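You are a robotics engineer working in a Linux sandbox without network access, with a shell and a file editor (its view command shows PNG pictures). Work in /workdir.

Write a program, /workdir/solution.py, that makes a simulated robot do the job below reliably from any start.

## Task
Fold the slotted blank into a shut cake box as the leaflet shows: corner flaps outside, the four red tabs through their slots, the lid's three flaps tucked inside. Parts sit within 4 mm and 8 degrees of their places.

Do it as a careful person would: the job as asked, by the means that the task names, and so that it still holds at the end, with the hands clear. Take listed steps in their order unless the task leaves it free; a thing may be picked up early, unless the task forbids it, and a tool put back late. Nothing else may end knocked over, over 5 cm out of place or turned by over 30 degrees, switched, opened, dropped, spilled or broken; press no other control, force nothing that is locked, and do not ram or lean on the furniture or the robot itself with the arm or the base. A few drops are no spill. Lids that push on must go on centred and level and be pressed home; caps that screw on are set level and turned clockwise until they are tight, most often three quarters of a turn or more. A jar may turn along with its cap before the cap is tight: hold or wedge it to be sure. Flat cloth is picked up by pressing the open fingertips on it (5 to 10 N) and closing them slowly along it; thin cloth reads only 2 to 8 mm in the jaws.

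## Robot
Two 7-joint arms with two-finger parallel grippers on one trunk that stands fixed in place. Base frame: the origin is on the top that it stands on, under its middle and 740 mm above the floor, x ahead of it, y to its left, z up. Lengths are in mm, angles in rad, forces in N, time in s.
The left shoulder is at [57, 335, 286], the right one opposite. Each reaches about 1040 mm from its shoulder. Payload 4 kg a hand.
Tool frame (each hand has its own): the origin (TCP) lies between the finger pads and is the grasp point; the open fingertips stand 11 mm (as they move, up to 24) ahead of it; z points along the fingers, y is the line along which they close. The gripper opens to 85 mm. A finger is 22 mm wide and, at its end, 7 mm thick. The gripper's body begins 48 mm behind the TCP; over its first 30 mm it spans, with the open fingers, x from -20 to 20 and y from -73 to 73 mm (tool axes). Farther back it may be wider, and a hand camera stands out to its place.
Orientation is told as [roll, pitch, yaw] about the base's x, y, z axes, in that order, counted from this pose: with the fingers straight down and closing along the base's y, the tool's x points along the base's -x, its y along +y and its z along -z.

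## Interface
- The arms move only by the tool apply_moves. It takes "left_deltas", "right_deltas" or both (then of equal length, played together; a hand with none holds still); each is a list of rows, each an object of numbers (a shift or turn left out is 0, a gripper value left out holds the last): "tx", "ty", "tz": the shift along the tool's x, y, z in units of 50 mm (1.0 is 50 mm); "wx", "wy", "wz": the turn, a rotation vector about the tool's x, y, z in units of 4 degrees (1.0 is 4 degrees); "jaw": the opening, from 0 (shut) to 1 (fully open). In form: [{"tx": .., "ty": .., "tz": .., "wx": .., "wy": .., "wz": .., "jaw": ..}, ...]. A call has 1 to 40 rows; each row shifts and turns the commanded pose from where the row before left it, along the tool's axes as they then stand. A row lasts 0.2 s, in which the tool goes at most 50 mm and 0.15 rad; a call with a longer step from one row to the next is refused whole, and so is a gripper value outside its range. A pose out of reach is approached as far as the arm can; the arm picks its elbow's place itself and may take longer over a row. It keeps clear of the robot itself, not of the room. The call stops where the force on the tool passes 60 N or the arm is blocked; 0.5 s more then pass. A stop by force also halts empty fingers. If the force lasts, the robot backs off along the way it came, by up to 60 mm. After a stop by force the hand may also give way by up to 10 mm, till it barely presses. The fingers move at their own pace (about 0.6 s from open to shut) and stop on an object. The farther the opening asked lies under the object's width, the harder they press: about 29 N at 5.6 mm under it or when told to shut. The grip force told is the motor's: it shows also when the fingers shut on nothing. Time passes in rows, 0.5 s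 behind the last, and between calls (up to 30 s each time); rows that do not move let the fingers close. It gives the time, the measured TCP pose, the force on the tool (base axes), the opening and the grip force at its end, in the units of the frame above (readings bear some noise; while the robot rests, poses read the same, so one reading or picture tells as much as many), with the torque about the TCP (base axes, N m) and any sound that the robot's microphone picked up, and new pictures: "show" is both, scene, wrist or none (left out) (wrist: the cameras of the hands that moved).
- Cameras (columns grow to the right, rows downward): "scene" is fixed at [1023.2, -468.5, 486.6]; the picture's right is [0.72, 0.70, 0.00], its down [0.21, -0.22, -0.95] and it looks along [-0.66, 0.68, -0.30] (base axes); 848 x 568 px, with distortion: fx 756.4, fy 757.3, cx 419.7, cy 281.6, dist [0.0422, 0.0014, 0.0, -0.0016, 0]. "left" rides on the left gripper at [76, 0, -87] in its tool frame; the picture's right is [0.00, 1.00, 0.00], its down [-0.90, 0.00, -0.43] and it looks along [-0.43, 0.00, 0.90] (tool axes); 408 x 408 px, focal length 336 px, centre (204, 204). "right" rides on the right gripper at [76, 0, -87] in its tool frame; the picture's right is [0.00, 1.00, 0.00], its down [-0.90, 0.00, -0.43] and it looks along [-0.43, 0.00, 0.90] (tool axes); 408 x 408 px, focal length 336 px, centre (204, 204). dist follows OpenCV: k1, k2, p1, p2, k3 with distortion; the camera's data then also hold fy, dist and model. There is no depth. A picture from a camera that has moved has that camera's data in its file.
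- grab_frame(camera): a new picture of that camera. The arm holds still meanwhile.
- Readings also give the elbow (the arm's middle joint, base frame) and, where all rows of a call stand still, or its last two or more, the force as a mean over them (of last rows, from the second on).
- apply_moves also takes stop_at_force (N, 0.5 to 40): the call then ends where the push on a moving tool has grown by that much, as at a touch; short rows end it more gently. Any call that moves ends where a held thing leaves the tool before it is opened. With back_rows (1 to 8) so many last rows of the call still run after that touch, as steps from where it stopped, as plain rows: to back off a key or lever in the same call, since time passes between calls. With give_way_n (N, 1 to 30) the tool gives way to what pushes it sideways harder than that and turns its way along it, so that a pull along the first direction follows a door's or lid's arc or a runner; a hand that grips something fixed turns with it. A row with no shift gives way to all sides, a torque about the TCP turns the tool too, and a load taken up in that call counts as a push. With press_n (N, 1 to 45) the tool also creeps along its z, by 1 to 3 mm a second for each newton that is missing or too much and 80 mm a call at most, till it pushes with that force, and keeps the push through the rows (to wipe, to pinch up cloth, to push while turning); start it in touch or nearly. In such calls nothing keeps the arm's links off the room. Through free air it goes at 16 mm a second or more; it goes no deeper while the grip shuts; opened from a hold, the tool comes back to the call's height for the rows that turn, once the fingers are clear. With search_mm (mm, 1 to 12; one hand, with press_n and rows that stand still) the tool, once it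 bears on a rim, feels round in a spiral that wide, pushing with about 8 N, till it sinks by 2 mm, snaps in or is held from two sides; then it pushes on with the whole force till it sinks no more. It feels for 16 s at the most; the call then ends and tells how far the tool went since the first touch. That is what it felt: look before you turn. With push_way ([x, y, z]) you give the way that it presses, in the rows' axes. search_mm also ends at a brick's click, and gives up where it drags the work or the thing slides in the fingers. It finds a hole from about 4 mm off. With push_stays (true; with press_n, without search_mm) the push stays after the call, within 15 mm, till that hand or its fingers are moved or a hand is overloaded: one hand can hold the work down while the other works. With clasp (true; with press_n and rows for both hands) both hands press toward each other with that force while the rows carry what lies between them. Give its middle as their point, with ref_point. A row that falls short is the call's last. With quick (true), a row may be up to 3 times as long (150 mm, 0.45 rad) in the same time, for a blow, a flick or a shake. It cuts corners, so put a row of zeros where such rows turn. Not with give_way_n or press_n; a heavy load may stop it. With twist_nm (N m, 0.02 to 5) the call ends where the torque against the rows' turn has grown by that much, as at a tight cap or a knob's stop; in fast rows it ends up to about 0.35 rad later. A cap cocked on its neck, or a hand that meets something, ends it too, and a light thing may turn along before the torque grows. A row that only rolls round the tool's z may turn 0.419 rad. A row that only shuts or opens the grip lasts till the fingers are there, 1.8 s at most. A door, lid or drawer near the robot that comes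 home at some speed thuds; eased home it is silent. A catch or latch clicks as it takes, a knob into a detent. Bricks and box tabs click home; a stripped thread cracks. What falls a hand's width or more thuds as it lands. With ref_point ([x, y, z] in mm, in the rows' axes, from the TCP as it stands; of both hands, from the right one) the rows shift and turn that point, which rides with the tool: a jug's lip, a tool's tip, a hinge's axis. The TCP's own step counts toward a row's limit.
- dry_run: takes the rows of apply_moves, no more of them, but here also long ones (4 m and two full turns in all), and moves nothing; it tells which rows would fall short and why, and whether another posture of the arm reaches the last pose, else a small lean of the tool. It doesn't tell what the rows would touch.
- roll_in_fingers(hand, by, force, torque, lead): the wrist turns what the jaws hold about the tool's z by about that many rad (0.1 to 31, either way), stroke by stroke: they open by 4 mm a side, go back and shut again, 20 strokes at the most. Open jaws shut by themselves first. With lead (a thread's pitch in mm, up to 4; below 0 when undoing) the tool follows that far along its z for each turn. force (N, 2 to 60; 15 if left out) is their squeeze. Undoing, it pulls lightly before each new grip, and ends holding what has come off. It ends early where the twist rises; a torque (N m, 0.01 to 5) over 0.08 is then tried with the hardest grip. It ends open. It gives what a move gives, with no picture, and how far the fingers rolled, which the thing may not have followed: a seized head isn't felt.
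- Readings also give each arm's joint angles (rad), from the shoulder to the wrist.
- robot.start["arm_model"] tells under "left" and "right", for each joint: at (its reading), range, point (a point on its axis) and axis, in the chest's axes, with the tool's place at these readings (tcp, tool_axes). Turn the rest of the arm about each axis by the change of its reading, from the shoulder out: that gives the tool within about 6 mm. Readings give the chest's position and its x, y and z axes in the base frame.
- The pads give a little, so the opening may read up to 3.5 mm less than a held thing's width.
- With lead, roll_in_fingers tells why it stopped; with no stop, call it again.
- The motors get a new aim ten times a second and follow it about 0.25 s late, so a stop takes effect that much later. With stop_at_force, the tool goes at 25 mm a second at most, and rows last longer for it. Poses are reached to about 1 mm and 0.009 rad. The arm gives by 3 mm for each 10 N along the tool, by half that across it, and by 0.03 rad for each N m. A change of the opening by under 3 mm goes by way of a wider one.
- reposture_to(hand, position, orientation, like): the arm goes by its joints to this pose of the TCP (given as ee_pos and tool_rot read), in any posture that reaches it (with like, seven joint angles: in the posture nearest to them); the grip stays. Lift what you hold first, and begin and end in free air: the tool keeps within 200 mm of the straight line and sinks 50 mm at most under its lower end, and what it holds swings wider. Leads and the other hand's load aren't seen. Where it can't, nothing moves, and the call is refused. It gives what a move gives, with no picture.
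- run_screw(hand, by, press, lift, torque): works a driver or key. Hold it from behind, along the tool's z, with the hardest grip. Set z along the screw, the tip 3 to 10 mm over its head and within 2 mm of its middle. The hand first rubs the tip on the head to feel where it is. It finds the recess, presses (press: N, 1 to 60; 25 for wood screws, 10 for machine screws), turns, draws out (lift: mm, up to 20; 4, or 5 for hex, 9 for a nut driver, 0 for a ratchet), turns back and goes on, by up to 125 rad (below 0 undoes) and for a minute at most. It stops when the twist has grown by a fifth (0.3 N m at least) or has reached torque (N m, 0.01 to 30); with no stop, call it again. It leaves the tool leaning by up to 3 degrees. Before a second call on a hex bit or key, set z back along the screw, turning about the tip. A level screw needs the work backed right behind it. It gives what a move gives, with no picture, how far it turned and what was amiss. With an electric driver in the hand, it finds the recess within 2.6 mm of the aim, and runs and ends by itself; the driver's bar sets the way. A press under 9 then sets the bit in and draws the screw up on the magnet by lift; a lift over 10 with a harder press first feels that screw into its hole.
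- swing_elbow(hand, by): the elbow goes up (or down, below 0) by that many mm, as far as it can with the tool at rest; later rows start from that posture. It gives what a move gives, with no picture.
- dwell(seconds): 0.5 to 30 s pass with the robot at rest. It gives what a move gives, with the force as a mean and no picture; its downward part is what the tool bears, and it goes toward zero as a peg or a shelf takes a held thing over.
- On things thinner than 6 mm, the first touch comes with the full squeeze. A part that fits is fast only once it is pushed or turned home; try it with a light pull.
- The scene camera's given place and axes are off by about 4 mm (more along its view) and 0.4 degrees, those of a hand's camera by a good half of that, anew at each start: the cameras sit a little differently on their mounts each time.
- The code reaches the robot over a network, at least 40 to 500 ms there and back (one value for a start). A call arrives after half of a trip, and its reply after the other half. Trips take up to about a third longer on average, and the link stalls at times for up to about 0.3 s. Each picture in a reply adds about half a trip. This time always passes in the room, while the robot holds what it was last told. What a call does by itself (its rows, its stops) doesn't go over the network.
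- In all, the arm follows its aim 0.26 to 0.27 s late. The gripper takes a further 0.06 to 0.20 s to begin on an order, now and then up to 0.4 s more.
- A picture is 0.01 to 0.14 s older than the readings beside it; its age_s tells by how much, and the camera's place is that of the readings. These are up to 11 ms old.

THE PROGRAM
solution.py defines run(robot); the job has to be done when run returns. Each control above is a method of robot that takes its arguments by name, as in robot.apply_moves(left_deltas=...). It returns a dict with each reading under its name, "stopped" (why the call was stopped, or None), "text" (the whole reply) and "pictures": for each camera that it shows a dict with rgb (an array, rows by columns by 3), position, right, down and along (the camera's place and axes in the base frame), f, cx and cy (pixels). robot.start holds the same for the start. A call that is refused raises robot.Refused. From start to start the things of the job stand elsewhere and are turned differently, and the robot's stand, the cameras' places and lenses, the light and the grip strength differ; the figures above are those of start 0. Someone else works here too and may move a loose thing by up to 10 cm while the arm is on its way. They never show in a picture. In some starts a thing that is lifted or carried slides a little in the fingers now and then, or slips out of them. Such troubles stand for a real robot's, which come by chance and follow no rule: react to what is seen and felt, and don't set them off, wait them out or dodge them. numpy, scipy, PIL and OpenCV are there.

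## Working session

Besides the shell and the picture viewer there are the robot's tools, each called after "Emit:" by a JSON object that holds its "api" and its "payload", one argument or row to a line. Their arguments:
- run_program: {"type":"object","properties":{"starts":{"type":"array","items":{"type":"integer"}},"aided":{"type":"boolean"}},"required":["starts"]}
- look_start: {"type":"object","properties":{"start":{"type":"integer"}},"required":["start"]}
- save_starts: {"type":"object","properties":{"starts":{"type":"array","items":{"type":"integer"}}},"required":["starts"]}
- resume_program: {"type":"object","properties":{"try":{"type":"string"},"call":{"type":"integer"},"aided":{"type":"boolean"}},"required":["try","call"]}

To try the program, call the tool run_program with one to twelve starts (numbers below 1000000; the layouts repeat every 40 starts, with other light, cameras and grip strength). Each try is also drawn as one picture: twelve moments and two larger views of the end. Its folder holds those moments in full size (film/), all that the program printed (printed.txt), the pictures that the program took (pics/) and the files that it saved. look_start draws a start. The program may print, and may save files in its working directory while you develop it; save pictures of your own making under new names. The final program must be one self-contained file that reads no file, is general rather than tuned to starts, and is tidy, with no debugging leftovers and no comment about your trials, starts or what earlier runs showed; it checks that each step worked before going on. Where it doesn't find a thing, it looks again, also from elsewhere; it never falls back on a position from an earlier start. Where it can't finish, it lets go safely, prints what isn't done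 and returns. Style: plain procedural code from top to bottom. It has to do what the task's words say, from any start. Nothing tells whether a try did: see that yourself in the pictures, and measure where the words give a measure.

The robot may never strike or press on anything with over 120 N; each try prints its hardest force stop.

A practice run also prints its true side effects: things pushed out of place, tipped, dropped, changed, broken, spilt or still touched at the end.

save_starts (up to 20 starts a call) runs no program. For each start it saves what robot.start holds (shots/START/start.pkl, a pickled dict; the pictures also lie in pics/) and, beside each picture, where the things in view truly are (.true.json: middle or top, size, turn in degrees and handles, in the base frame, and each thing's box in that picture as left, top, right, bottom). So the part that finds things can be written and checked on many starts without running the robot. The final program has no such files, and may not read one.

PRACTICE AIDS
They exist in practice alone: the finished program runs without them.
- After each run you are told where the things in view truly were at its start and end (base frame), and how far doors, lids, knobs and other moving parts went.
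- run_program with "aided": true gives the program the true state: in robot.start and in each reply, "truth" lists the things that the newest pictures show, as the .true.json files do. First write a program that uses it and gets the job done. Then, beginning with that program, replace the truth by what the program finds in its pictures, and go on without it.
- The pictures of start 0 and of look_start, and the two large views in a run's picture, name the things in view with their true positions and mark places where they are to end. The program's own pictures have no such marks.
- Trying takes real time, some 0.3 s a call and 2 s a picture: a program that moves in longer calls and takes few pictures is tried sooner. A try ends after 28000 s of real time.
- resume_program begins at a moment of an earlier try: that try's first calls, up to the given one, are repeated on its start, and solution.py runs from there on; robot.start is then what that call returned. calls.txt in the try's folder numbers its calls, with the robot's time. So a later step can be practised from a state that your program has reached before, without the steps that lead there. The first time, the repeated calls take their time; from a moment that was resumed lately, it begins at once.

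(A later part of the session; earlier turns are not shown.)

```bash
cd /workdir/src; cat i_run.py h_room.py
```

```text
# ---------------------------------------------------------------- doing the work

TAB_HOLDS_S = 820
WORK = {'tries': {}, 'shunned': [], 'snags': 0}


def press(robot, hand, push, idle):
    """Goes on, a little at a time, until the fingertips push with about this force. Returns whether they do."""
    arm, way = ARM[hand], unit(push)
    for _ in range(5):
        missing = (push + arm['force'] - idle) @ way
        if missing < 0.2 * np.linalg.norm(push):
            return True
        deeper = pose(min(4 if way[2] < -0.9 else 1.5, missing / 2.5) * way)
        arm['ground'] = deeper @ arm['ground']
        play(robot, hand, [(deeper @ arm['tool'], arm['opening'], 2.0)])
    return False


def begin(robot, hand, way):
    """Takes a hand from its parking place to the card, aims by its camera, and follows a way."""
    arm = ARM[hand]
    arm['since'] = BOX['time']
    travel(robot, hand, *placed(way['path'], on_table(BOX['place']))[0][:2])
    aim(robot, hand)
    arm.update(ground=on_table(BOX['place']), way=way)
    idle = arm['force']
    play(robot, hand, placed(way['path'][1:], arm['ground']))
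    BOX['leaning'].discard(way.get('pinches'))
    if way['press'] is not None:
        bears = press(robot, hand, arm['ground'][:3, :3] @ way['press'], idle)
        if way['press'][2] and not bears:
            raise RuntimeError(f'the {hand} hand found nothing to press on')
    note('  way', hand, *way.get('name', ''), 'F', ((arm['force'] - idle) @ arm['ground'][:3, :3]).round())


def leave(robot, hand):
    arm = ARM[hand]
    play(robot, hand, placed(arm['way']['leave'], arm['ground']))
    arm['way'] = None


def expect(changes):
    """Takes it that some creases were turned as planned, until the pictures tell, and doubts the tabs on them."""
    BOX['shape'] = {**BOX['shape'], **changes}
    tabs = [name.replace('corner flap', 'tab') for name, angle in changes.items() if 'corner' in name and angle < 80]
    doubt(1.5, [*changes, *tabs])


def carry_out(robot, job, plan):
    """Does a job with one hand holding and the other working, and looks at what came of it."""
    worker, holder, before = plan['worker'], OTHER[plan['worker']], (BOX['place'], BOX['shape'])
    if plan['steady']:
        begin(robot, worker, plan['steady'])
    begin(robot, holder, plan['hold'])
    if 'tipped' in job['changes']:
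        expect({name: job['after'][name] for name in ('tipped', 'back wall')})
        BOX['place'] = place_of(on_table(BOX['place']) @ on_table(job['shift']))
        doubt(3)
    doubt(0, job.get('checks', ()))
    if plan['steady']:
        leave(robot, worker)
        park(robot, worker)
    if plan['work']:
        begin(robot, worker, plan['work'])
        expect(job['changes'])
        if plan['work']['press'] is not None:
            BOX['pushed home'].update({name: BOX['time'] for name in job['changes'] if 'corner' in name})
        BOX['leaning'] |= job['changes'].keys() & SIDE_WALLS
        if 'holder leaves first' in job:
            leave(robot, holder)
        leave(robot, worker)
        inspect(robot, worker)
        park(robot, worker)
    if ARM[holder]['way']:
        leave(robot, holder)
    inspect(robot, holder)
    park(robot, holder)
    take_stock(robot, [before] * ('tipped' in job['changes']))


def relocate(robot, stages, shunned):
    """Moves the blank to where both hands can do the coming work."""
    for hand, way, track in plan_carry(BOX['shape'], BOX['place'], stages, shunned):
        note('carry', hand, 'pinch' if way['turns'] else 'drag', track[0].round(), '->', track[-1].round())
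        before, error = (BOX['place'], BOX['shape']), BOX['place'] - track[0]
        error[2] = wrap(error[2])
        if np.abs(error).max() > 15:
            return
        track = track + error * np.linspace([1, 1, 1], [0, 0, not way['turns']], len(track))
        way = carrying(way, track)
        begin(robot, hand, way)
        BOX['place'] = track[-1]
        doubt(6)
        play(robot, hand, placed(way['carry'], ARM[hand]['ground']), **({} if way['turns'] else {'press_n': DRAG_PUSH}))
        leave(robot, hand)
        inspect(robot, hand)
        park(robot, hand)
        take_stock(robot, [before])


def let_go(robot):
    """Takes both hands off the card, straight back along their fingers, and parks them, the later one first."""
    for hand in sorted(HANDS, key=lambda hand: -ARM[hand]['since']):
        arm = ARM[hand]
        if arm['way']:
            opening, arm['way'] = arm['way']['opening'], None
            play(robot, hand, [(arm['tool'], opening, SLOW)] * 2 + [(drawn_back(arm['tool'], 90), opening, STEADY)])
        try_travel(robot, hand, arm['parking'], arm['opening'])
    park_both(robot)


def coming_stages(jobs):
    """These jobs, and the jobs of the next two steps as they will be by then."""
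    stages, shape = [jobs], dict(BOX['shape'])
    for _ in range(2):
        for job in stages[-1]:
            shape.update(job['changes'])
        make, parts = next_step(shape)
        if parts:
            stages.append([make(dict(shape), part) for part in parts])
    return stages


def advance(robot, make, parts, failed):
    """Does the easiest of these parts. Moves the blank instead if none is easy, or if the work keeps snagging here."""
    jobs, shunned = [make(dict(BOX['shape']), part) for part in parts], WORK['shunned']
    plans = [plan_job(job, BOX['place'], 0.1 * min(3, failed + WORK['snags'])) for job in jobs]
    scores = [plan['score'] if plan else 0 for plan in plans]
    best = int(np.argmax(scores))
    stuck = WORK['snags'] % 3 == 2 or failed in (2, 4) and not shunned
    if scores[best] <= 0 or (stuck or scores[best] <= 0.6 and not shunned) and carry_ways(BOX['shape']):
        shunned.append(BOX['place'])
        return relocate(robot, coming_stages(jobs), shunned)
    for hand in HANDS:
        calibrate(robot, hand)
    note(make.__name__, parts[best], plans[best]['worker'], '%.2f' % scores[best])
    carry_out(robot, jobs[best], plans[best])
    WORK['tries'][make, parts[best]] = WORK['tries'].get((make, parts[best]), 0) + 1
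    shunned.clear()


def precautions():
    """The flaps to push home again, as a tab creeps back out of its slot with time, and the walls to set upright.
    They are left out after a snag, and once the lid is in the way."""
    if WORK['snags'] or BOX['shape']['lid'] > 20:
        return [], []
    tired = [flap for flap, time in BOX['pushed home'].items() if BOX['time'] - time > TAB_HOLDS_S]
    return tired, sorted(BOX['leaning'])


def fold_box(robot):
    """Works through the leaflet, each time from the first step that the pictures show as not done."""
    while True:
        checkpoint(robot)
        make, parts = next_step(BOX['shape'], *precautions())
        failed = max([WORK['tries'].get((make, part), 0) for part in parts], default=0)
        if not parts or failed > 6 or len(WORK['shunned']) > 7:
            return
        advance(robot, make, parts, failed)
        WORK['snags'] = 0


def wake_up(robot):
    """Maps the room from the first pictures, lifts the hands over what stands on the table and looks round."""
    take_readings(robot.start)
    for hand in HANDS:
        ARM[hand].update(tool=ARM[hand]['measured'], opening=FULLY_OPEN, way=None, since=0)
    views = [take_view(robot.start['pictures'][camera], camera) for camera in CAMERAS]
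    map_room(views, [], [ARM[hand]['tool'][:3, 3] for hand in HANDS])
    for hand in HANDS:
        arm = ARM[hand]
        room = trace(hand, arm['joints'], arm['tool'], [(arm['tool'], FULLY_OPEN, FAST)], room='fixed')[0]
        for rise in np.arange(320 - arm['tool'][2, 3], 10, -20):
            path = [(pose(rise * Z) @ arm['tool'], FULLY_OPEN, FAST)]
            if trace(hand, arm['joints'], arm['tool'], path, room='fixed')[0] >= min(room, 0.1):
                play(robot, hand, path)
                break
    survey(robot, views, [])


def recover(robot):
    """Lets go after a snag and finds out how things stand."""
    let_go(robot)
    if BOX['place'] is None:
        return survey(robot, [], [])
    doubt(4)
    take_stock(robot, [])
    if ROOM['in doubt']:
        survey(robot, [], [(BOX['place'], BOX['shape'])])


def run(robot):
    for prepare in [wake_up] + 12 * [recover]:
        try:
            prepare(robot)
            fold_box(robot)
            break
        except Exception as snag:
            note('TROUBLE', snag)
            note_error(snag)
            print('Snag:', snag)
            WORK['snags'] += 1
    else:
        for _ in range(3):
            with contextlib.suppress(RuntimeError, robot.Refused):
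                let_go(robot)
    undone = [name for name in CREASES if BOX['shape'][name] < (85 if name == 'lid' else 60)]
    print(f'Not done. Still to be folded: {", ".join(undone)}.' if undone else 'The box is folded and shut.')


# ---------------------------------------------------------------- seeing the room
#
# The table stands in a corner, with a wall along its back and one at its right end.
# A shelf with a bracket at each end hangs on the wall at its back.

TABLE_HALF = np.array([625, 400])
SHELF_HEIGHT, SHELF_DEPTH = 738, 340
THINGS_HEIGHT = 280


def in_walls(local):
    """Whether points in the table's frame lie in the walls, the shelf or its brackets."""
    x, ahead, under = local[..., 0], TABLE_HALF[1] - local[..., 1], SHELF_HEIGHT - local[..., 2]
    return ((ahead < 0) | (x > TABLE_HALF[0]) | (ahead < SHELF_DEPTH) & (under < 0)
            | (np.abs(local[..., 0]) > TABLE_HALF[0] - 50) & (ahead + under < 220))


def find_table(views):
    """The pose of the table's top: x along it, y toward its back."""
    plane = 8.0 * (np.moveaxis(np.mgrid[:321, :321][::-1], 0, -1) - 160)
    (top, beside), colours = np.zeros((2, *plane.shape[:2]), 'f4'), np.zeros((*plane.shape[:2], 4))
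    for view in views:
        pixels, depths = project(view, np.pad(plane, ((0, 0), (0, 0), (0, 1))))
        pixels[depths < 50] = -9
        table, floor, seen, looks = (sample(view[name], pixels) for name in ('table', 'floor', 'open', 'looks'))
        top = np.maximum(top, ndimage.grey_opening(table, 4))
        beside = np.maximum(beside, np.maximum(floor, 0.05 * seen * looks[..., NOTHING]))
        colours += looks
    votes = np.dstack([top - beside * (1 - top), top - (20 * beside).clip(0, 1) * (1 - top)])
    feet, best = np.array([[0, 0], SHOULDER['left'][:2], SHOULDER['right'][:2]]), (-np.inf, None)
    for yaw in range(180):
        turned = cv2.warpAffine(votes, cv2.getRotationMatrix2D((160, 160), yaw, 1), (321, 321))
        inner, exact, outer = (cv2.boxFilter(turned, -1, ((TABLE_HALF // 4 | 1) + rim).tolist(), normalize=False,
                                             borderType=cv2.BORDER_CONSTANT) for rim in (-6, 0, 6))
        scores = exact[..., 0] + (2 * exact - inner - outer)[..., 1]
        for foot in feet @ turn(Z, yaw)[:2, :2]:
            scores[(np.abs(plane - foot) > TABLE_HALF - 20).any(-1)] = -np.inf
        if scores.max() > best[0]:
            best = scores.max(), on_table([0, 0, yaw]) @ pose([*plane.reshape(-1, 2)[np.argmax(scores)], 0])
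    local = (plane - best[1][:2, 3]) @ best[1][:2, :2]
    on_top = (np.abs(local) < TABLE_HALF).all(-1)
    # The green things stand farther back than the blank.
    ahead, behind = (np.average(local[..., 1], weights=on_top * colours[..., look] + 1e-9) for look in (TAN, GREEN))
    return best[1] @ on_table([0, 0, 180 * (ahead > behind)])


def large_parts(region, size):
    labels = ndimage.label(region)[0]
    return region & (np.bincount(labels.ravel()) > size)[labels]


def clear_pixels(view, with_blank):
    """The pixels that look all the way to the table, the floor or the blank, with the narrow shadows between them."""
    clear = view['table'] + view['floor'] > 0.5
    if with_blank:
        pixels = np.moveaxis(np.indices(clear.shape, 'f4')[::-1], 0, -1)
        expected = cast(view, pixels, frames_at(BOX['place'], BOX['shape']))[0]
        clear |= (expected > 0) & (view['looks'][..., NOTHING] < 0.5)
    bright = view['rgb'][..., 1] > np.percentile(view['rgb'][..., 1][clear], 60) if clear.any() else True
    clear = large_parts(ndimage.binary_opening(clear, iterations=2), 2500)
    narrow = ndimage.binary_closing(clear, iterations=4) | ndimage.binary_closing(clear, iterations=12) & ~bright
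    return ndimage.binary_erosion(clear | narrow & (view['fingers'] == 0), iterations=3).astype('f4')


def map_room(views, with_blank, hands):
    """Finds the table, and counts as filled what stands on it and no view sees through, unless the robot is there.
    What several views have in sight may also overhang."""
    ROOM['screens'] = thinned(GRID[np.abs(gap_to_stand(GRID)) < 6], 2 * CELL)
    views = [develop(view) for view in views]
    local = moved(np.linalg.inv(find_table(views)).astype('f4'), GRID)
    table = (np.abs(local[:, :, 0, :2]) < TABLE_HALF - 10).all(-1)
    things = table[..., None] & (GRID[..., 2] < THINGS_HEIGHT)
    cells = GRID[things]
    filled, seen = np.ones(len(cells), bool), np.zeros(len(cells))
    for view in views:
        pixels, depths = project(view, cells)
        filled &= (sample(clear_pixels(view, any(view is other for other in with_blank)), pixels) < 0.9) | (depths < 30)
        seen += (sample(view['open'], pixels) > 0.9) & (depths > 30)
    filled &= (gap_to_stand(cells) > 110) | (seen > 1) & (gap_to_stand(cells) > 25)
    for centre in hands:
        filled &= (np.linalg.norm(cells[:, :2] - centre[:2], axis=1) > 75) | (cells[:, 2] < centre[2] - 30)
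    if with_blank:
        card = cKDTree(moved(on_table(BOX['place']), card_dots(BOX['shape'])))
        filled &= card.query(cells, distance_upper_bound=30)[0] > 14
    watched = np.zeros_like(things)
    watched[things] = seen > 1
    things[things] = filled
    for level in range(1, GRID_SIZE[2]):
        under = things[..., level - 1]
        things[..., level] &= under | watched[..., level] & ndimage.binary_dilation(under)
    things = large_parts(things, 60)
    note_room(local, things, views)
    set_room(in_walls(local), things, table)
    set_parking()
```

```bash
cd /workdir/src; cat g_plan.py c_room.py; cat t36.py t25.py
```

```text
# ---------------------------------------------------------------- planning

def way_rooms(hand, ways, grounds):
    """The room that each way leaves this arm with the blank at each pose, and where its wrist is then."""
    tools = grounds[:, None, None] @ np.array([way['keys'] for way in ways])
    joints, elbows = usual_posture(hand, tools)
    rooms = joint_room(joints).min(-1)
    rooms[np.ptp(joints[..., 4] + joints[..., 6], axis=-1) > 3.5] = -1
    bearing = np.array([way['press'] is not None and way['press'][2] < 0 for way in ways])
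    rooms[bearing & (room_map('table', tools[:, :, -1, :3] @ [0, 0, 24, 1]) < 8)] = -1
    usable = rooms > 0
    balls = arm_balls(hand, tools[usable], elbows[usable], max(way['opening'] for way in ways))
    rooms[usable] = np.minimum(rooms[usable], air_room(hand, balls).min(-1))
    wrists = tools[:, :, -1, :3, 3] - WRIST_TO_TCP * tools[:, :, -1, :3, 2]
    return np.minimum(rooms, [way['room'] for way in ways]), wrists


def worth(rooms):
    return np.where(rooms > 0, np.sqrt(np.clip(rooms, 0, 1)) + 0.5, -1)


def score_tables(job, grounds):
    """For each pose of the blank, scores by working hand, working way and holding way."""
    work, hold = job['work'], job['hold']
    costs = np.array([way['cost'] for way in work] or [0])[:, None] + ([way['cost'] for way in hold] or [0])
    works = {hand: way_rooms(hand, work, grounds) for hand in HANDS if work}
    holds = {hand: way_rooms(hand, hold, grounds) for hand in HANDS if hold}
    firsts = 'first' in job and score_tables(job['first'], grounds)
    cards = card_room(job['dots'], job['rests'], grounds)
    if 'exits' in job:
        cards = np.minimum(cards, 2 * np.max([way_rooms(hand, job['exits'], grounds)[0] for hand in HANDS], (0, 2)))
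    for index, card in enumerate(cards):
        tables = []
        for worker in HANDS:
            rooms = np.full(costs.shape, card)
            if work:
                rooms = np.minimum(rooms, works[worker][0][index][:, None])
            if hold:
                rooms = np.minimum(rooms, holds[OTHER[worker]][0][index])
            if work and hold:
                spread = works[worker][1][index][:, None] - holds[OTHER[worker]][1][index]
                uncrossed = (-SIDES[worker] * spread[..., 1] + 0.4 * np.abs(spread[..., 0]) - 60) / 80
                rooms = np.minimum.reduce([rooms, job['pairs'], uncrossed])
            tables.append(worth(rooms) - costs)
        yield np.minimum(tables, next(firsts).max(2)[::-1, None] if firsts else np.inf)


def place_scores(job, places):
    """The best score that a job can have with the blank at each of these places."""
    grounds = on_table(places)
    scores = np.full(len(places), -1.0)
    usable = np.flatnonzero(card_room(job['dots'], job['rests'], grounds) > 0) if job['work'] or job['hold'] else []
    for first in range(0, len(usable), 40):
        chunk = usable[first:first + 40]
        scores[chunk] = [table.max() for table in score_tables(job, grounds[chunk])]
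    return scores


def placed(path, ground):
    return [(ground @ tool, opening, pace) for tool, opening, pace in path]


def try_way(hand, way, ground, other=None):
    """Follows a way in and out. Returns the arm's balls where it bears on the card, or None."""
    path, leave = placed(way['path'], ground), placed(way.get('carry', []) + way['leave'], ground)
    room, joints = trace(hand, usual_posture(hand, path[0][0])[0], path[0][0], path[1:], other)
    if room <= 0 or trace(hand, joints, path[-1][0], leave, other)[0] <= 0:
        return None
    return arm_balls(hand, path[-1][0], forward(hand, joints)[1], path[-1][1])


def plan_job(job, place, whim=0.0, only=None):
    """The best choice of hands and ways that survives being followed, or None. A whim varies the choice."""
    if not job['work'] and not job['hold']:
        return None
    ground = on_table(place)
    scores = next(score_tables(job, ground[None]))
    scores += (scores > 0) * whim * (DICE.random((2, scores.shape[1], 1)) + DICE.random((2, 1, scores.shape[2])))
    if only:
        scores, scores[only] = np.full(scores.shape, -1.0), scores[only]
    for _ in range(25):
        hand, work, hold = np.unravel_index(np.argmax(scores), scores.shape)
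        if scores[hand, work, hold] <= 0:
            break
        worker = HANDS[hand]
        working, holding = (ways[index] if ways else None for ways, index in ((job['work'], work), (job['hold'], hold)))
        held = holding and try_way(OTHER[worker], holding, ground)
        first = 'first' in job and held is not None and plan_job(job['first'], place, whim, (1 - hand, hold))
        if holding and held is None or first is None:
            scores[hand, :, hold] = -1
        elif working and try_way(worker, working, ground, held) is None:
            scores[hand, work] -= 0.05 if try_way(worker, working, ground) is not None else 2
            scores[hand, :, hold] -= 0.05
            scores[hand, work, hold] = -1
        else:
            return {'worker': worker, 'work': working, 'hold': holding, 'steady': first and first['hold'],
                    'score': scores[hand, work, hold]}
    return None


# ---------------------------------------------------------------- choosing a better place for the blank

PLACE_STEP = np.array([25.0, 25.0, 15.0])
NEW_GRIP = 40.0


def carry_ways(shape):
    """Ways to pinch the blank, which can turn it too, and ways to drag it under a fingertip."""
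    pinches, drags = straddle_ways(shape) if shape['tipped'] == 90 else [], []
    for side in SIDES:
        if shape[f'{side} wall'] > 78:
            leans = (25, 42) if shape['tipped'] else (-36, -18, 0, 18, 36)
            pinches += pinch_ways(shape, f'{side} wall', (-20, 15), leans)
        if shape[f'{side} dust flap'] > 78 and shape['tipped'] == 90:
            pinches += pinch_ways(shape, f'{side} dust flap', (62,), (-30, -10, 10))
    if shape['back wall'] == shape['tipped']:
        drags += press_ways([shape], 'lid', [(0, 160, 2), (0, 225, 2)], 0.3, DRAG_PUSH, DRAG_AXES)
    if not shape['tipped']:
        drags += press_ways([shape], 'base', [(0, -35, 2), (0, 35, 2)], 0.2, DRAG_PUSH, DRAG_AXES)
    return [{**way, 'turns': ways is pinches} for ways in (pinches, drags) for way in ways if way['room'] > 0]


def carry_costs(tolls, turns, start):
    """The least cost of bringing the blank from the start to each place, by grip, and with the hands off."""
    held, loose = np.full(tolls.shape, np.inf, 'f4'), np.full(tolls.shape[1:], np.inf, 'f4')
    loose[start] = 0
    while True:
        near = ndimage.minimum_filter(held, (1, 3, 3, 1), mode='nearest')
        near[turns] = ndimage.minimum_filter(near[turns], (1, 1, 1, 3), mode='nearest')
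        better = np.minimum(near, loose + NEW_GRIP) + tolls
        if not (better < held).any():
            return held, loose
        held, loose = better, np.minimum(loose, better.min(0))


def carry_legs(held, loose, turns, start, goal):
    """The cheapest grips, each with its cells, that lead from the start to the goal."""
    legs, cell = [], goal
    while cell != start:
        grip, cells = int(np.argmin(held[(slice(None), *cell)])), [cell]
        while True:
            steps = itertools.product((0, -1, 1), (0, -1, 1), (0, -1, 1) if turns[grip] else (0,))
            around = [tuple(np.clip(np.add(cell, step), 0, np.array(loose.shape) - 1)) for step in steps]
            before = min(around, key=lambda near: held[grip][near])
            if loose[cell] + NEW_GRIP <= held[grip][before]:
                break
            cell = before
            cells.insert(0, cell)
        legs.insert(0, (grip, cells))
    return legs


def place_values(stages, places):
    """How much of the coming work can be done, and how easily, with the blank at each place."""
    values, going, weight = np.zeros(len(places)), np.ones(len(places), bool), 1.0
    for jobs in stages:
        scores = np.array([place_scores(job, places[going]) for job in jobs])
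        at_once = 6 * (weight == 1) * scores.max(0).clip(0, 1.1) ** 2
        values[going] += weight * (np.clip(scores, 0, 1.2) ** 2).sum(0) + at_once
        going[going], weight = (scores > 0.6).all(0), 0.8
        if not going.any():
            break
    return values


def carrying(way, places):
    """A way to take hold, extended to move the blank through some places, in the frame of the first."""
    shifts = np.linalg.inv(on_table(places[0])) @ on_table(places)
    tool, opening, _ = way['path'][-1]
    path = [(shift @ tool, opening, STEADY if way['turns'] else 7.0) for shift in shifts[1:]]
    return {**way, 'carry': path + [path[-1]] * 2, 'leave': placed(way['leave'], shifts[-1])}


def plan_carry(shape, place, stages, shunned):
    """Grips that take the blank to a good place for the coming work: a list of (hand, way, places)."""
    low = np.minimum(-1, (np.array([10, -330]) - place[:2]) // 25)
    high = np.maximum(1, (np.array([430, 330]) - place[:2]) // 25)
    places = place + PLACE_STEP * np.moveaxis(np.mgrid[low[0]:high[0] + 1, low[1]:high[1] + 1, -12:13], 0, -1)
    start, dots = (int(-low[0]), int(-low[1]), 12), card_dots(shape)[::3]
    rests = np.array([(x, y, 0.0) for x in (-30, 30) for y in ((70, 135) if shape['tipped'] else (-20, 100))])
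    card = card_room(dots, rests, on_table(places))
    card[(card <= 0) & (card > card[start] - 0.1)] = 0.01
    ways = carry_ways(shape)
    if not ways:
        raise RuntimeError('the blank offers no hold to move it by')
    grips = list(itertools.product(HANDS, ways))
    turns = np.array([way['turns'] for _, way in grips])
    rooms = np.full((len(grips), *card.shape), -1.0, 'f4')
    cells = np.argwhere(card > 0) if turns.any() else np.argwhere((card > 0) & (places[..., 2] == place[2]))
    for chunk in np.array_split(cells, len(cells) // 300 + 1):
        grounds = on_table(places[tuple(chunk.T)])
        rooms[(slice(None), *chunk.T)] = np.hstack([way_rooms(hand, ways, grounds)[0] for hand in HANDS]).T
    rooms = np.minimum(rooms, card)
    costs = np.array([way['cost'] + (0.3 if way['turns'] else 1.0) for _, way in grips])[:, None, None, None]
    tolls = np.where(rooms > 0, costs + 0.4 / rooms.clip(0.03, 1), np.inf).astype('f4')
    held, loose = carry_costs(tolls, turns, start)
    tried = np.any([np.abs((on_table(places) - on_table(spot)) @ [100, 0, 0, 1]).max(-1) < 12 for spot in shunned], 0)
    values, cells = np.zeros(card.shape), DICE.permutation(np.argwhere(np.isfinite(loose) & ~tried))
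    for first in range(0, len(cells), 500):
        chunk = tuple(cells[first:first + 500].T)
        clear = gap_to_stand(moved(on_table(places[chunk]), dots)).min(-1)
        values[chunk] = place_values(stages, places[chunk]) * np.interp(clear, [-40, 40], [0.8, 1])
        if values.max() > 7.5:
            break
    for _ in range(45):
        gains = np.where(values > 0, values - loose / NEW_GRIP, -np.inf)
        goal = np.unravel_index(np.argmax(gains), gains.shape)
        if not np.isfinite(gains[goal]):
            break
        if not any(plan_job(job, places[goal]) for job in stages[0]):
            values[goal] = 0
            continue
        legs = []
        for grip, cells in carry_legs(held, loose, turns, start, goal):
            (hand, way), track = grips[grip], places[tuple(np.transpose(cells))]
            track[1:-1] = (track[:-2] + track[1:-1] + track[2:]) / 3
            if try_way(hand, carrying(way, track), on_table(track[0])) is None:
                tolls[grip] = np.inf
                held, loose = carry_costs(tolls, turns, start)
                break
            legs.append((hand, way, track))
        else:
            return legs
    raise RuntimeError('no place for the next fold can be reached')


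# ---------------------------------------------------------------- the room

CELL = 10.0
GRID_LOW, GRID_SIZE = np.array([-350.0, -800.0, 0.0]), np.array([106, 161, 90])
GRID = GRID_LOW + CELL * np.stack(np.indices(GRID_SIZE, dtype='f4'), -1)
ROOM = {'screens': np.zeros((0, 3)), 'in doubt': False}


def gap_to_stand(points):
    """Distance to the robot's mast, its foot and the two arm bases."""
    x, y, z = points[..., 0], points[..., 1], points[..., 2]
    foot = np.maximum(np.hypot(x, y) - 55, z - 75)
    plate = np.maximum.reduce([np.abs(x + 20) - 92, np.abs(y) - 32, np.abs(z - 85) - 35])
    pole = np.hypot(x + 0.27 * np.maximum(z - 110, 0), y) - 22
    bases = np.maximum(np.hypot(x - 60, np.abs(y) - 330) - 48 - 12 * (z > 135), z - 335)
    return np.minimum.reduce([foot, plate, pole, bases])


def gap_to_bounds(points):
    """Distance to where the arms don't go: off the map, close to the mast, or behind it."""
    x, y, z = points[..., 0], points[..., 1], points[..., 2]
    mast = np.hypot(np.maximum(x + 0.27 * np.maximum(z - 110, 0), 0), y) - np.interp(z, [200, 400, 520], [22, 30, 54])
    return np.minimum.reduce([mast.astype('f4'), x + 370, 820 - np.abs(y), 910 - z])


def depth_map(inside):
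    """How far each cell lies inside a region; outside it is negative."""
    cells = ndimage.distance_transform_edt(inside) - ndimage.distance_transform_edt(~inside) + 0.5 - inside
    return (CELL * cells).astype('f4')


def set_room(walls, things, table):
    """Keeps distance maps for the cells that are filled and for the table's top, and the cells that block the view."""
    stand, ROOM['in doubt'] = gap_to_stand(GRID), False
    bounds = np.minimum(stand, gap_to_bounds(GRID))
    ROOM['things'], ROOM['table'] = depth_map(~(walls | things)), depth_map(table)[..., None]
    ROOM['fixed'], ROOM['walls'] = np.minimum(ROOM['things'], bounds), np.minimum(depth_map(~walls), bounds)
    solid = things | (stand < -4)
    ROOM['screens'] = thinned(GRID[solid & ~ndimage.binary_erosion(solid)], 2 * CELL)


def room_map(name, points, smooth=False):
    cells = (points - GRID_LOW) / CELL
    if smooth:
        return ndimage.map_coordinates(ROOM[name], np.moveaxis(cells, -1, 0), order=1, mode='nearest')
    cells = np.clip(np.rint(cells).astype(int), 0, np.array(ROOM[name].shape) - 1)
    return ROOM[name][cells[..., 0], cells[..., 1], cells[..., 2]]


def air_room(name, balls, smooth=False):
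    """How free an arm's balls are in a map of the room: under 0 is too near, 1 is ample."""
    gaps = room_map(name, balls, smooth) - RADII
    gaps[..., FINGER_BALLS:] = np.minimum(gaps[..., FINGER_BALLS:], balls[..., FINGER_BALLS:, 2] - RADII[FINGER_BALLS:])
    return (gaps.min(-1) - 4) / 25


def card_room(dots, rests, grounds):
    """How free the card is of other things, and how well the table bears it, at these poses."""
    dots = moved(grounds, dots)
    stand = gap_to_stand(dots) - 10
    return np.minimum.reduce([(room_map('things', dots).min(-1) - 4) / 20,
                              (room_map('table', moved(grounds, rests)).min(-1) - 4) / 15,
                              np.where(dots[..., 2] > 22, stand / 15, 1 + stand.clip(-60, 0) / 80).min(-1)])


def tool_rooms(hand, tools, name):
    joints, elbows = usual_posture(hand, tools)
    return np.minimum(joint_room(joints), air_room(name, arm_balls(hand, tools, elbows, 40)))


def choose_posture(hand):
    """Chooses the swivel that serves an arm best in this room, and its parking place. An upper arm that
    leans back under a shelf can't pass the vertical, so it stays that way."""
    arm = ARM[hand]
    arm['leans back'] = bool(arm['joints'][1] < 0 and room_map('walls', SHOULDER[hand] + UPPER_ARM * Z) < 80)
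    tools = np.array([pose(spot, axes) for spot in itertools.product((130, 230, 330), range(-200, 201, 100), (40, 140))
                      for axes in PRESS_AXES])
    scores = {}
    for arm['swivel'] in (0, *range(-45, -14, 10), *range(15, 46, 10)):
        scores[arm['swivel']] = (tool_rooms(hand, tools, 'walls').clip(0, 1) ** 0.3).mean() - 0.03 * bool(arm['swivel'])
    arm['swivel'] = max(scores, key=scores.get)
    changes = np.array(list(itertools.product((0, -60, 60), (0, -60, -120, 60), (0, -30),
                                              (0, -35, -70, 35, 70), (0, -45, 45))))
    tools = np.array([pose([325 + x, -SIDES[hand] * (260 + y), 320 + z],
                           turn(Z, toward) @ turn(Y, 24) @ turn(Z, 180 + 7 * SIDES[hand] + roll) @ TOOL_DOWN)
                      for x, y, z, toward, roll in changes])
    upright = np.abs(usual_posture(hand, tools)[0][:, 1]) < 0.12
    rooms = tool_rooms(hand, tools, 'fixed').clip(-3, 0.8)
    arm['parking'] = tools[np.argmax(rooms - upright - np.abs(changes).sum(1) / 600)]
    note('posture', hand, arm['swivel'], arm['leans back'], arm['parking'][:3, 3], arm['parking'][:3, 2].round(1), tool_rooms(hand, arm['parking'], 'fixed').round(1))


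def set_parking():
    """Keeps a distance map for each arm, with the other one parked."""
    for hand in HANDS:
        choose_posture(hand)
    for hand, other in OTHER.items():
        parking = ARM[other]['parking']
        ROOM[hand] = ROOM['fixed']
        for centre, radius in zip(arm_balls(other, parking, usual_posture(other, parking)[1], 30), PASSING_RADII):
            ROOM[hand] = np.minimum(ROOM[hand], np.linalg.norm(GRID - centre.astype('f4'), axis=-1) - radius)
from t16 import *
import t_eye
G=t_eye.__dict__
exec(open('i_run.py').read(),G)
load(sys.argv[1],int(sys.argv[2]))
tw=G['try_way'];cc=G['carry_costs'];pv=G['place_values']
def try_way(hand,way,ground,other=None):
    r=tw(hand,way,ground,other)
    if 'carry' in way: print('  leg',hand,way.get('name'),len(way['carry']),r is not None)
    return r
def carry_costs(t,u,s):
    h,l=cc(t,u,s);print('reach',np.isfinite(l).sum(),'grips at start',np.isfinite(t[(slice(None),*s)]).sum());return h,l
def place_values(s,p):
    v=pv(s,p);print('values',len(v),(v>0).sum(),v.max());return v
G.update(try_way=try_way,carry_costs=carry_costs,place_values=place_values)
make,parts=next_step(BOX['shape']);jobs=[make(dict(BOX['shape']),p) for p in parts]
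t=time.time()
try:
    for h,w,tr in G['plan_carry'](BOX['shape'],BOX['place'],G['coming_stages'](jobs),[BOX['place']]): print(h,w.get('name'),tr[0],tr[-1])
except RuntimeError as e: print(e)
print(time.time()-t)
from t16 import *
import t_eye
exec(open('i_run.py').read(),t_eye.__dict__)
G=t_eye.__dict__;OUT=[]
G['note']=lambda *a,**k:0;G['checkpoint']=lambda r:0;G['calibrate']=lambda *a:0
S={'side_wall_job':'W','tab_job':'t','loosen_flap_job':'o','front_corner_job':'F','back_corner_job':'B','lid_flap_job':'D','set_down_job':'S','lid_job':'L','push_home_job':'P','upright_job':'U'}
def carry_out(robot,job,plan):
    if 'tipped' in job['changes']: BOX['place']=place_of(on_table(BOX['place'])@on_table(job['shift']))
    BOX['leaning'].discard(plan['hold'].get('pinches'));BOX['leaning']|=(job['changes'].keys()&SIDE_WALLS if plan['work'] else set())
    BOX['shape']={**BOX['shape'],**job['changes']};OUT.append('%s%.1f'%(S[CUR[0].__name__],plan['score']))
def relocate(robot,stages,shunned):
    t=time.time()
    for hand,way,track in plan_carry(BOX['shape'],BOX['place'],stages,shunned):
        BOX['leaning'].discard(way.get('pinches'));BOX['place']=track[-1];OUT.append('>' if way['turns'] else '~')
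    OUT.append('(%.0f,%.0f,%.0f|%.0fs)'%(*BOX['place'][:2],wrap(BOX['place'][2]),time.time()-t))
G.update(carry_out=carry_out,relocate=relocate);CUR=[0];adv=G['advance']
def advance(r,make,*a): CUR[0]=make;return adv(r,make,*a)
G['advance']=advance
def room(n):
    BOX.update(place=None,shape=dict(FLAT));s,views=start(n);ROOM['screens']=thinned(GRID[np.abs(gap_to_stand(GRID))<6],2*CELL)
    T=find_table([develop(v) for v in views]);local=moved(np.linalg.inv(T).astype('f4'),GRID);table=(np.abs(local[:,:,0,:2])<TABLE_HALF-10).all(-1)
    filled=(GRID[...,0]<-60)&(GRID[...,2]<280)&(gap_to_stand(GRID)>110)|(GRID[...,0]<-130)&(GRID[...,2]<280);th=things(n%40)
    for t in th.values():
        if 'leaflet' in t['name']:
            L=(GRID-[t['centre'][0],t['centre'][1],0])@turn(Z,t['yaw']);filled|=(np.abs(L[...,0])<228)&(np.abs(L[...,1])<115)&(L[...,2]<np.clip((L[...,1]+125)*1.8,10,280))
        if 'shirt' in t['name']: filled|=(np.hypot(GRID[...,0]-t['centre'][0],GRID[...,1]-t['centre'][1])<135)&(GRID[...,2]<150)
    b=th['sturdy cake box'];BOX['place']=np.array([*b['centre'][:2],b['yaw']],float)
    filled&=table[...,None];filled[filled]=cKDTree(moved(on_table(BOX['place']),card_dots(FLAT))).query(GRID[filled],distance_upper_bound=30)[0]>14
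    set_room(in_walls(local),filled,table);set_parking();return place_of(np.linalg.inv(T))
if __name__=='__main__':
  for n in sys.argv[1:]:
    t=time.time();o=(load(n),BOX['place'])[1] if '_' in n else room(int(n));OUT.clear();G['WORK'].update(tries={},shunned=[],snags=0)
    try: G['fold_box'](None)
    except RuntimeError as e: OUT.append('FAIL '+str(e))
    print(n,o.round(),'L' if ARM['left']['leans back'] else '','carries',sum(x in'>~' for x in OUT),' '.join(OUT),'%.0fs'%(time.time()-t),flush=True)
```

```bash
cd /workdir/src; cat t16.py; cat dev_log.py | head -70; for d in "050_start1003 19" "050_start1043 18" "050_start1083 20"; do (python t36.py $d > /tmp/o_$(echo $d|tr ' ' _).txt 2>&1 &) ; done; sleep 25; tail -n 20 /tmp/o_050*; ls ../runs/046_start83 | head -30; nproc
```

```text
from t_eye import *
def load(d,c=None):
    f=sorted(glob.glob(f'../runs/{d}/state_*.z'))[0] if c is None else f'../runs/{d}/state_{c:03d}.z'
    for name,value in pickle.loads(zlib.decompress(open(f,'rb').read())).items():
        globals().setdefault(name,{}).update(value)
    ROOM['bare']=KEEP['bare'];table=KEEP['room'][2];old=table.shape[1]==151;size=(106,151,80) if old else tuple(GRID_SIZE)
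    maps=[np.unpackbits(b)[:np.prod(size)].reshape(size).astype(bool) for b in KEEP['room'][:2]]
    if old: maps=[np.pad(m,((0,0),(5,5),(0,10)),'edge') for m in maps];table=np.pad(table,((0,0),(5,5)),'edge')
    BOX.setdefault('pushed home',{});BOX.setdefault('leaning',set());set_room(*maps,table);set_parking()


# ---------------------------------------------------------------- DEV logging and resuming
import base64, pickle, zlib, time, traceback
from scipy.optimize import least_squares
np.set_printoptions(suppress=True, precision=2, linewidth=200)
DEV = {'calls': 0, 'time': 0, 'saved': -1, 'log': open('log.txt', 'w'), 'true': None, 'now': {}, 'maps': 0, 'legs': 0, 't0': time.time()}
KEEP = {}
PIVOT = {'left wall': 0, 'right wall': 0, 'front wall': 0, 'back wall': 0, 'lid': 0, 'tuck flap': 0}
PIVOT.update({n: 33.9 for n in PANELS if 'corner' in n})


def note(*words, loud=None):
    line = '%3d %4.0f ' % (DEV['calls'], DEV['time']) + ' '.join(map(str, words))
    DEV['log'].write(line + '\n'); DEV['log'].flush()
    if loud:
        print(line)


def brief(name):
    return ''.join(w[0] for w in name.split())


def angles(shape):
    return ' '.join('%s%.0f' % (brief(n), a) for n, a in shape.items())


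def note_heard(reply):
    for hand in HANDS:
        if np.linalg.norm(reply[hand + '_wrist_force']) > 33: note('      FORCE', hand, reply[hand + '_wrist_force'])
    for line in reply['text'].split('\n'):
        if 'heard' in line: note('   ', line)


def note_error(snag):
    if not isinstance(snag, RuntimeError): note('Error', traceback.format_exc()[-900:], loud=True)


def note_way(ways, *name):
    ways[-1]['name'] = name


def note_fit(view, fitting, agree, clash):
    DEV['fit'] = '%d/%d clash %.2f' % (fitting.sum(), len(fitting), clash / max(agree, 1))


def note_room(local, things, views):
    DEV['maps'] += 1
    h = (things * (GRID[..., 2] + 10)).max(2)
    im = np.dstack([(np.abs(local[:, :, 0, :2]) < TABLE_HALF).all(-1) * 90, h * .9, h * .9]).astype('u1')
    im[in_walls(local[:, :, 10])], im[gap_to_stand(GRID[:, :, 5]) < 0] = 60, (255, 0, 255)
    if BOX['place'] is not None:
        for x, y, _ in np.rint((moved(on_table(BOX['place']), card_dots(BOX['shape'])) - GRID_LOW) / CELL).astype(int): im[x, y] = (0, 140, 255)
    cv2.imwrite('map%d.png' % DEV['maps'], cv2.resize(im[::-1, ::-1], None, fx=3, fy=3, interpolation=0))
    note('room', len(views), 'views, origin in table frame', local[35, 80, 0].round(), 'yaw %.0f' % np.degrees(np.arctan2(*(local[36, 80, 0] - local[35, 80, 0])[1::-1])))


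def note_leg(hand, joints, reply):
    note_heard(reply)
    off = np.abs(ARM[hand]['joints'] - joints).max()
    if off > 0.1 or reply['stopped']: note('      leg', hand, 'off %.2f' % off, (ARM[hand]['joints'] - joints).round(2), reply['stopped'])


def note_route(hand, route, postures):
    if len(postures) > 3: note('      route', hand, len(route), len(postures))


def from_truth(truth):
    seen = {t['name'][16:] or 'box': t for t in truth if 'sturdy' in t['name']}
    DEV['now'].update({n: t['now'] for n, t in seen.items() if 'now' in t})
==> /tmp/o_050_start1003_19.txt <==
posture left -25 True [385. 140. 320.] [-0.3  0.2 -0.9] 0.9
posture right 0 False [ 325. -260.  320.] [-0.4  0.  -0.9] 2.1
reach 2 grips at start 1
values 1 0 0.0
no place for the next fold can be reached
3.3635523319244385

==> /tmp/o_050_start1043_18.txt <==
posture left -25 True [385. 140. 320.] [-0.3  0.2 -0.9] 0.8
posture right 0 False [ 325. -260.  320.] [-0.4  0.  -0.9] 2.0
reach 2 grips at start 11
values 1 0 0.0
no place for the next fold can be reached
2.825063467025757

==> /tmp/o_050_start1083_20.txt <==
posture left -25 True [385. 140. 320.] [-0.3  0.2 -0.9] 0.9
posture right 0 False [ 325. -260.  320.] [-0.4  0.  -0.9] 2.0
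reach 6 grips at start 1
values 5 0 0.0
no place for the next fold can be reached
3.293814182281494
calls.txt
film
film.png
log.txt
map1.png
map2.png
pics
printed.txt
shot_000_left.pkl
shot_000_right.pkl
shot_000_scene.pkl
shot_005_left.pkl
shot_008_left.pkl
shot_011_left.pkl
shot_014_right.pkl
shot_017_right.pkl
shot_019_right.pkl
shot_021_scene.pkl
shot_025_right.pkl
shot_029_right.pkl
shot_032_scene.pkl
shot_035_left.pkl
shot_037_left.pkl
shot_039_left.pkl
shot_042_left.pkl
shot_047_right.pkl
shot_050_right.pkl
shot_052_right.pkl
shot_054_right.pkl
shot_060_right.pkl
2
```

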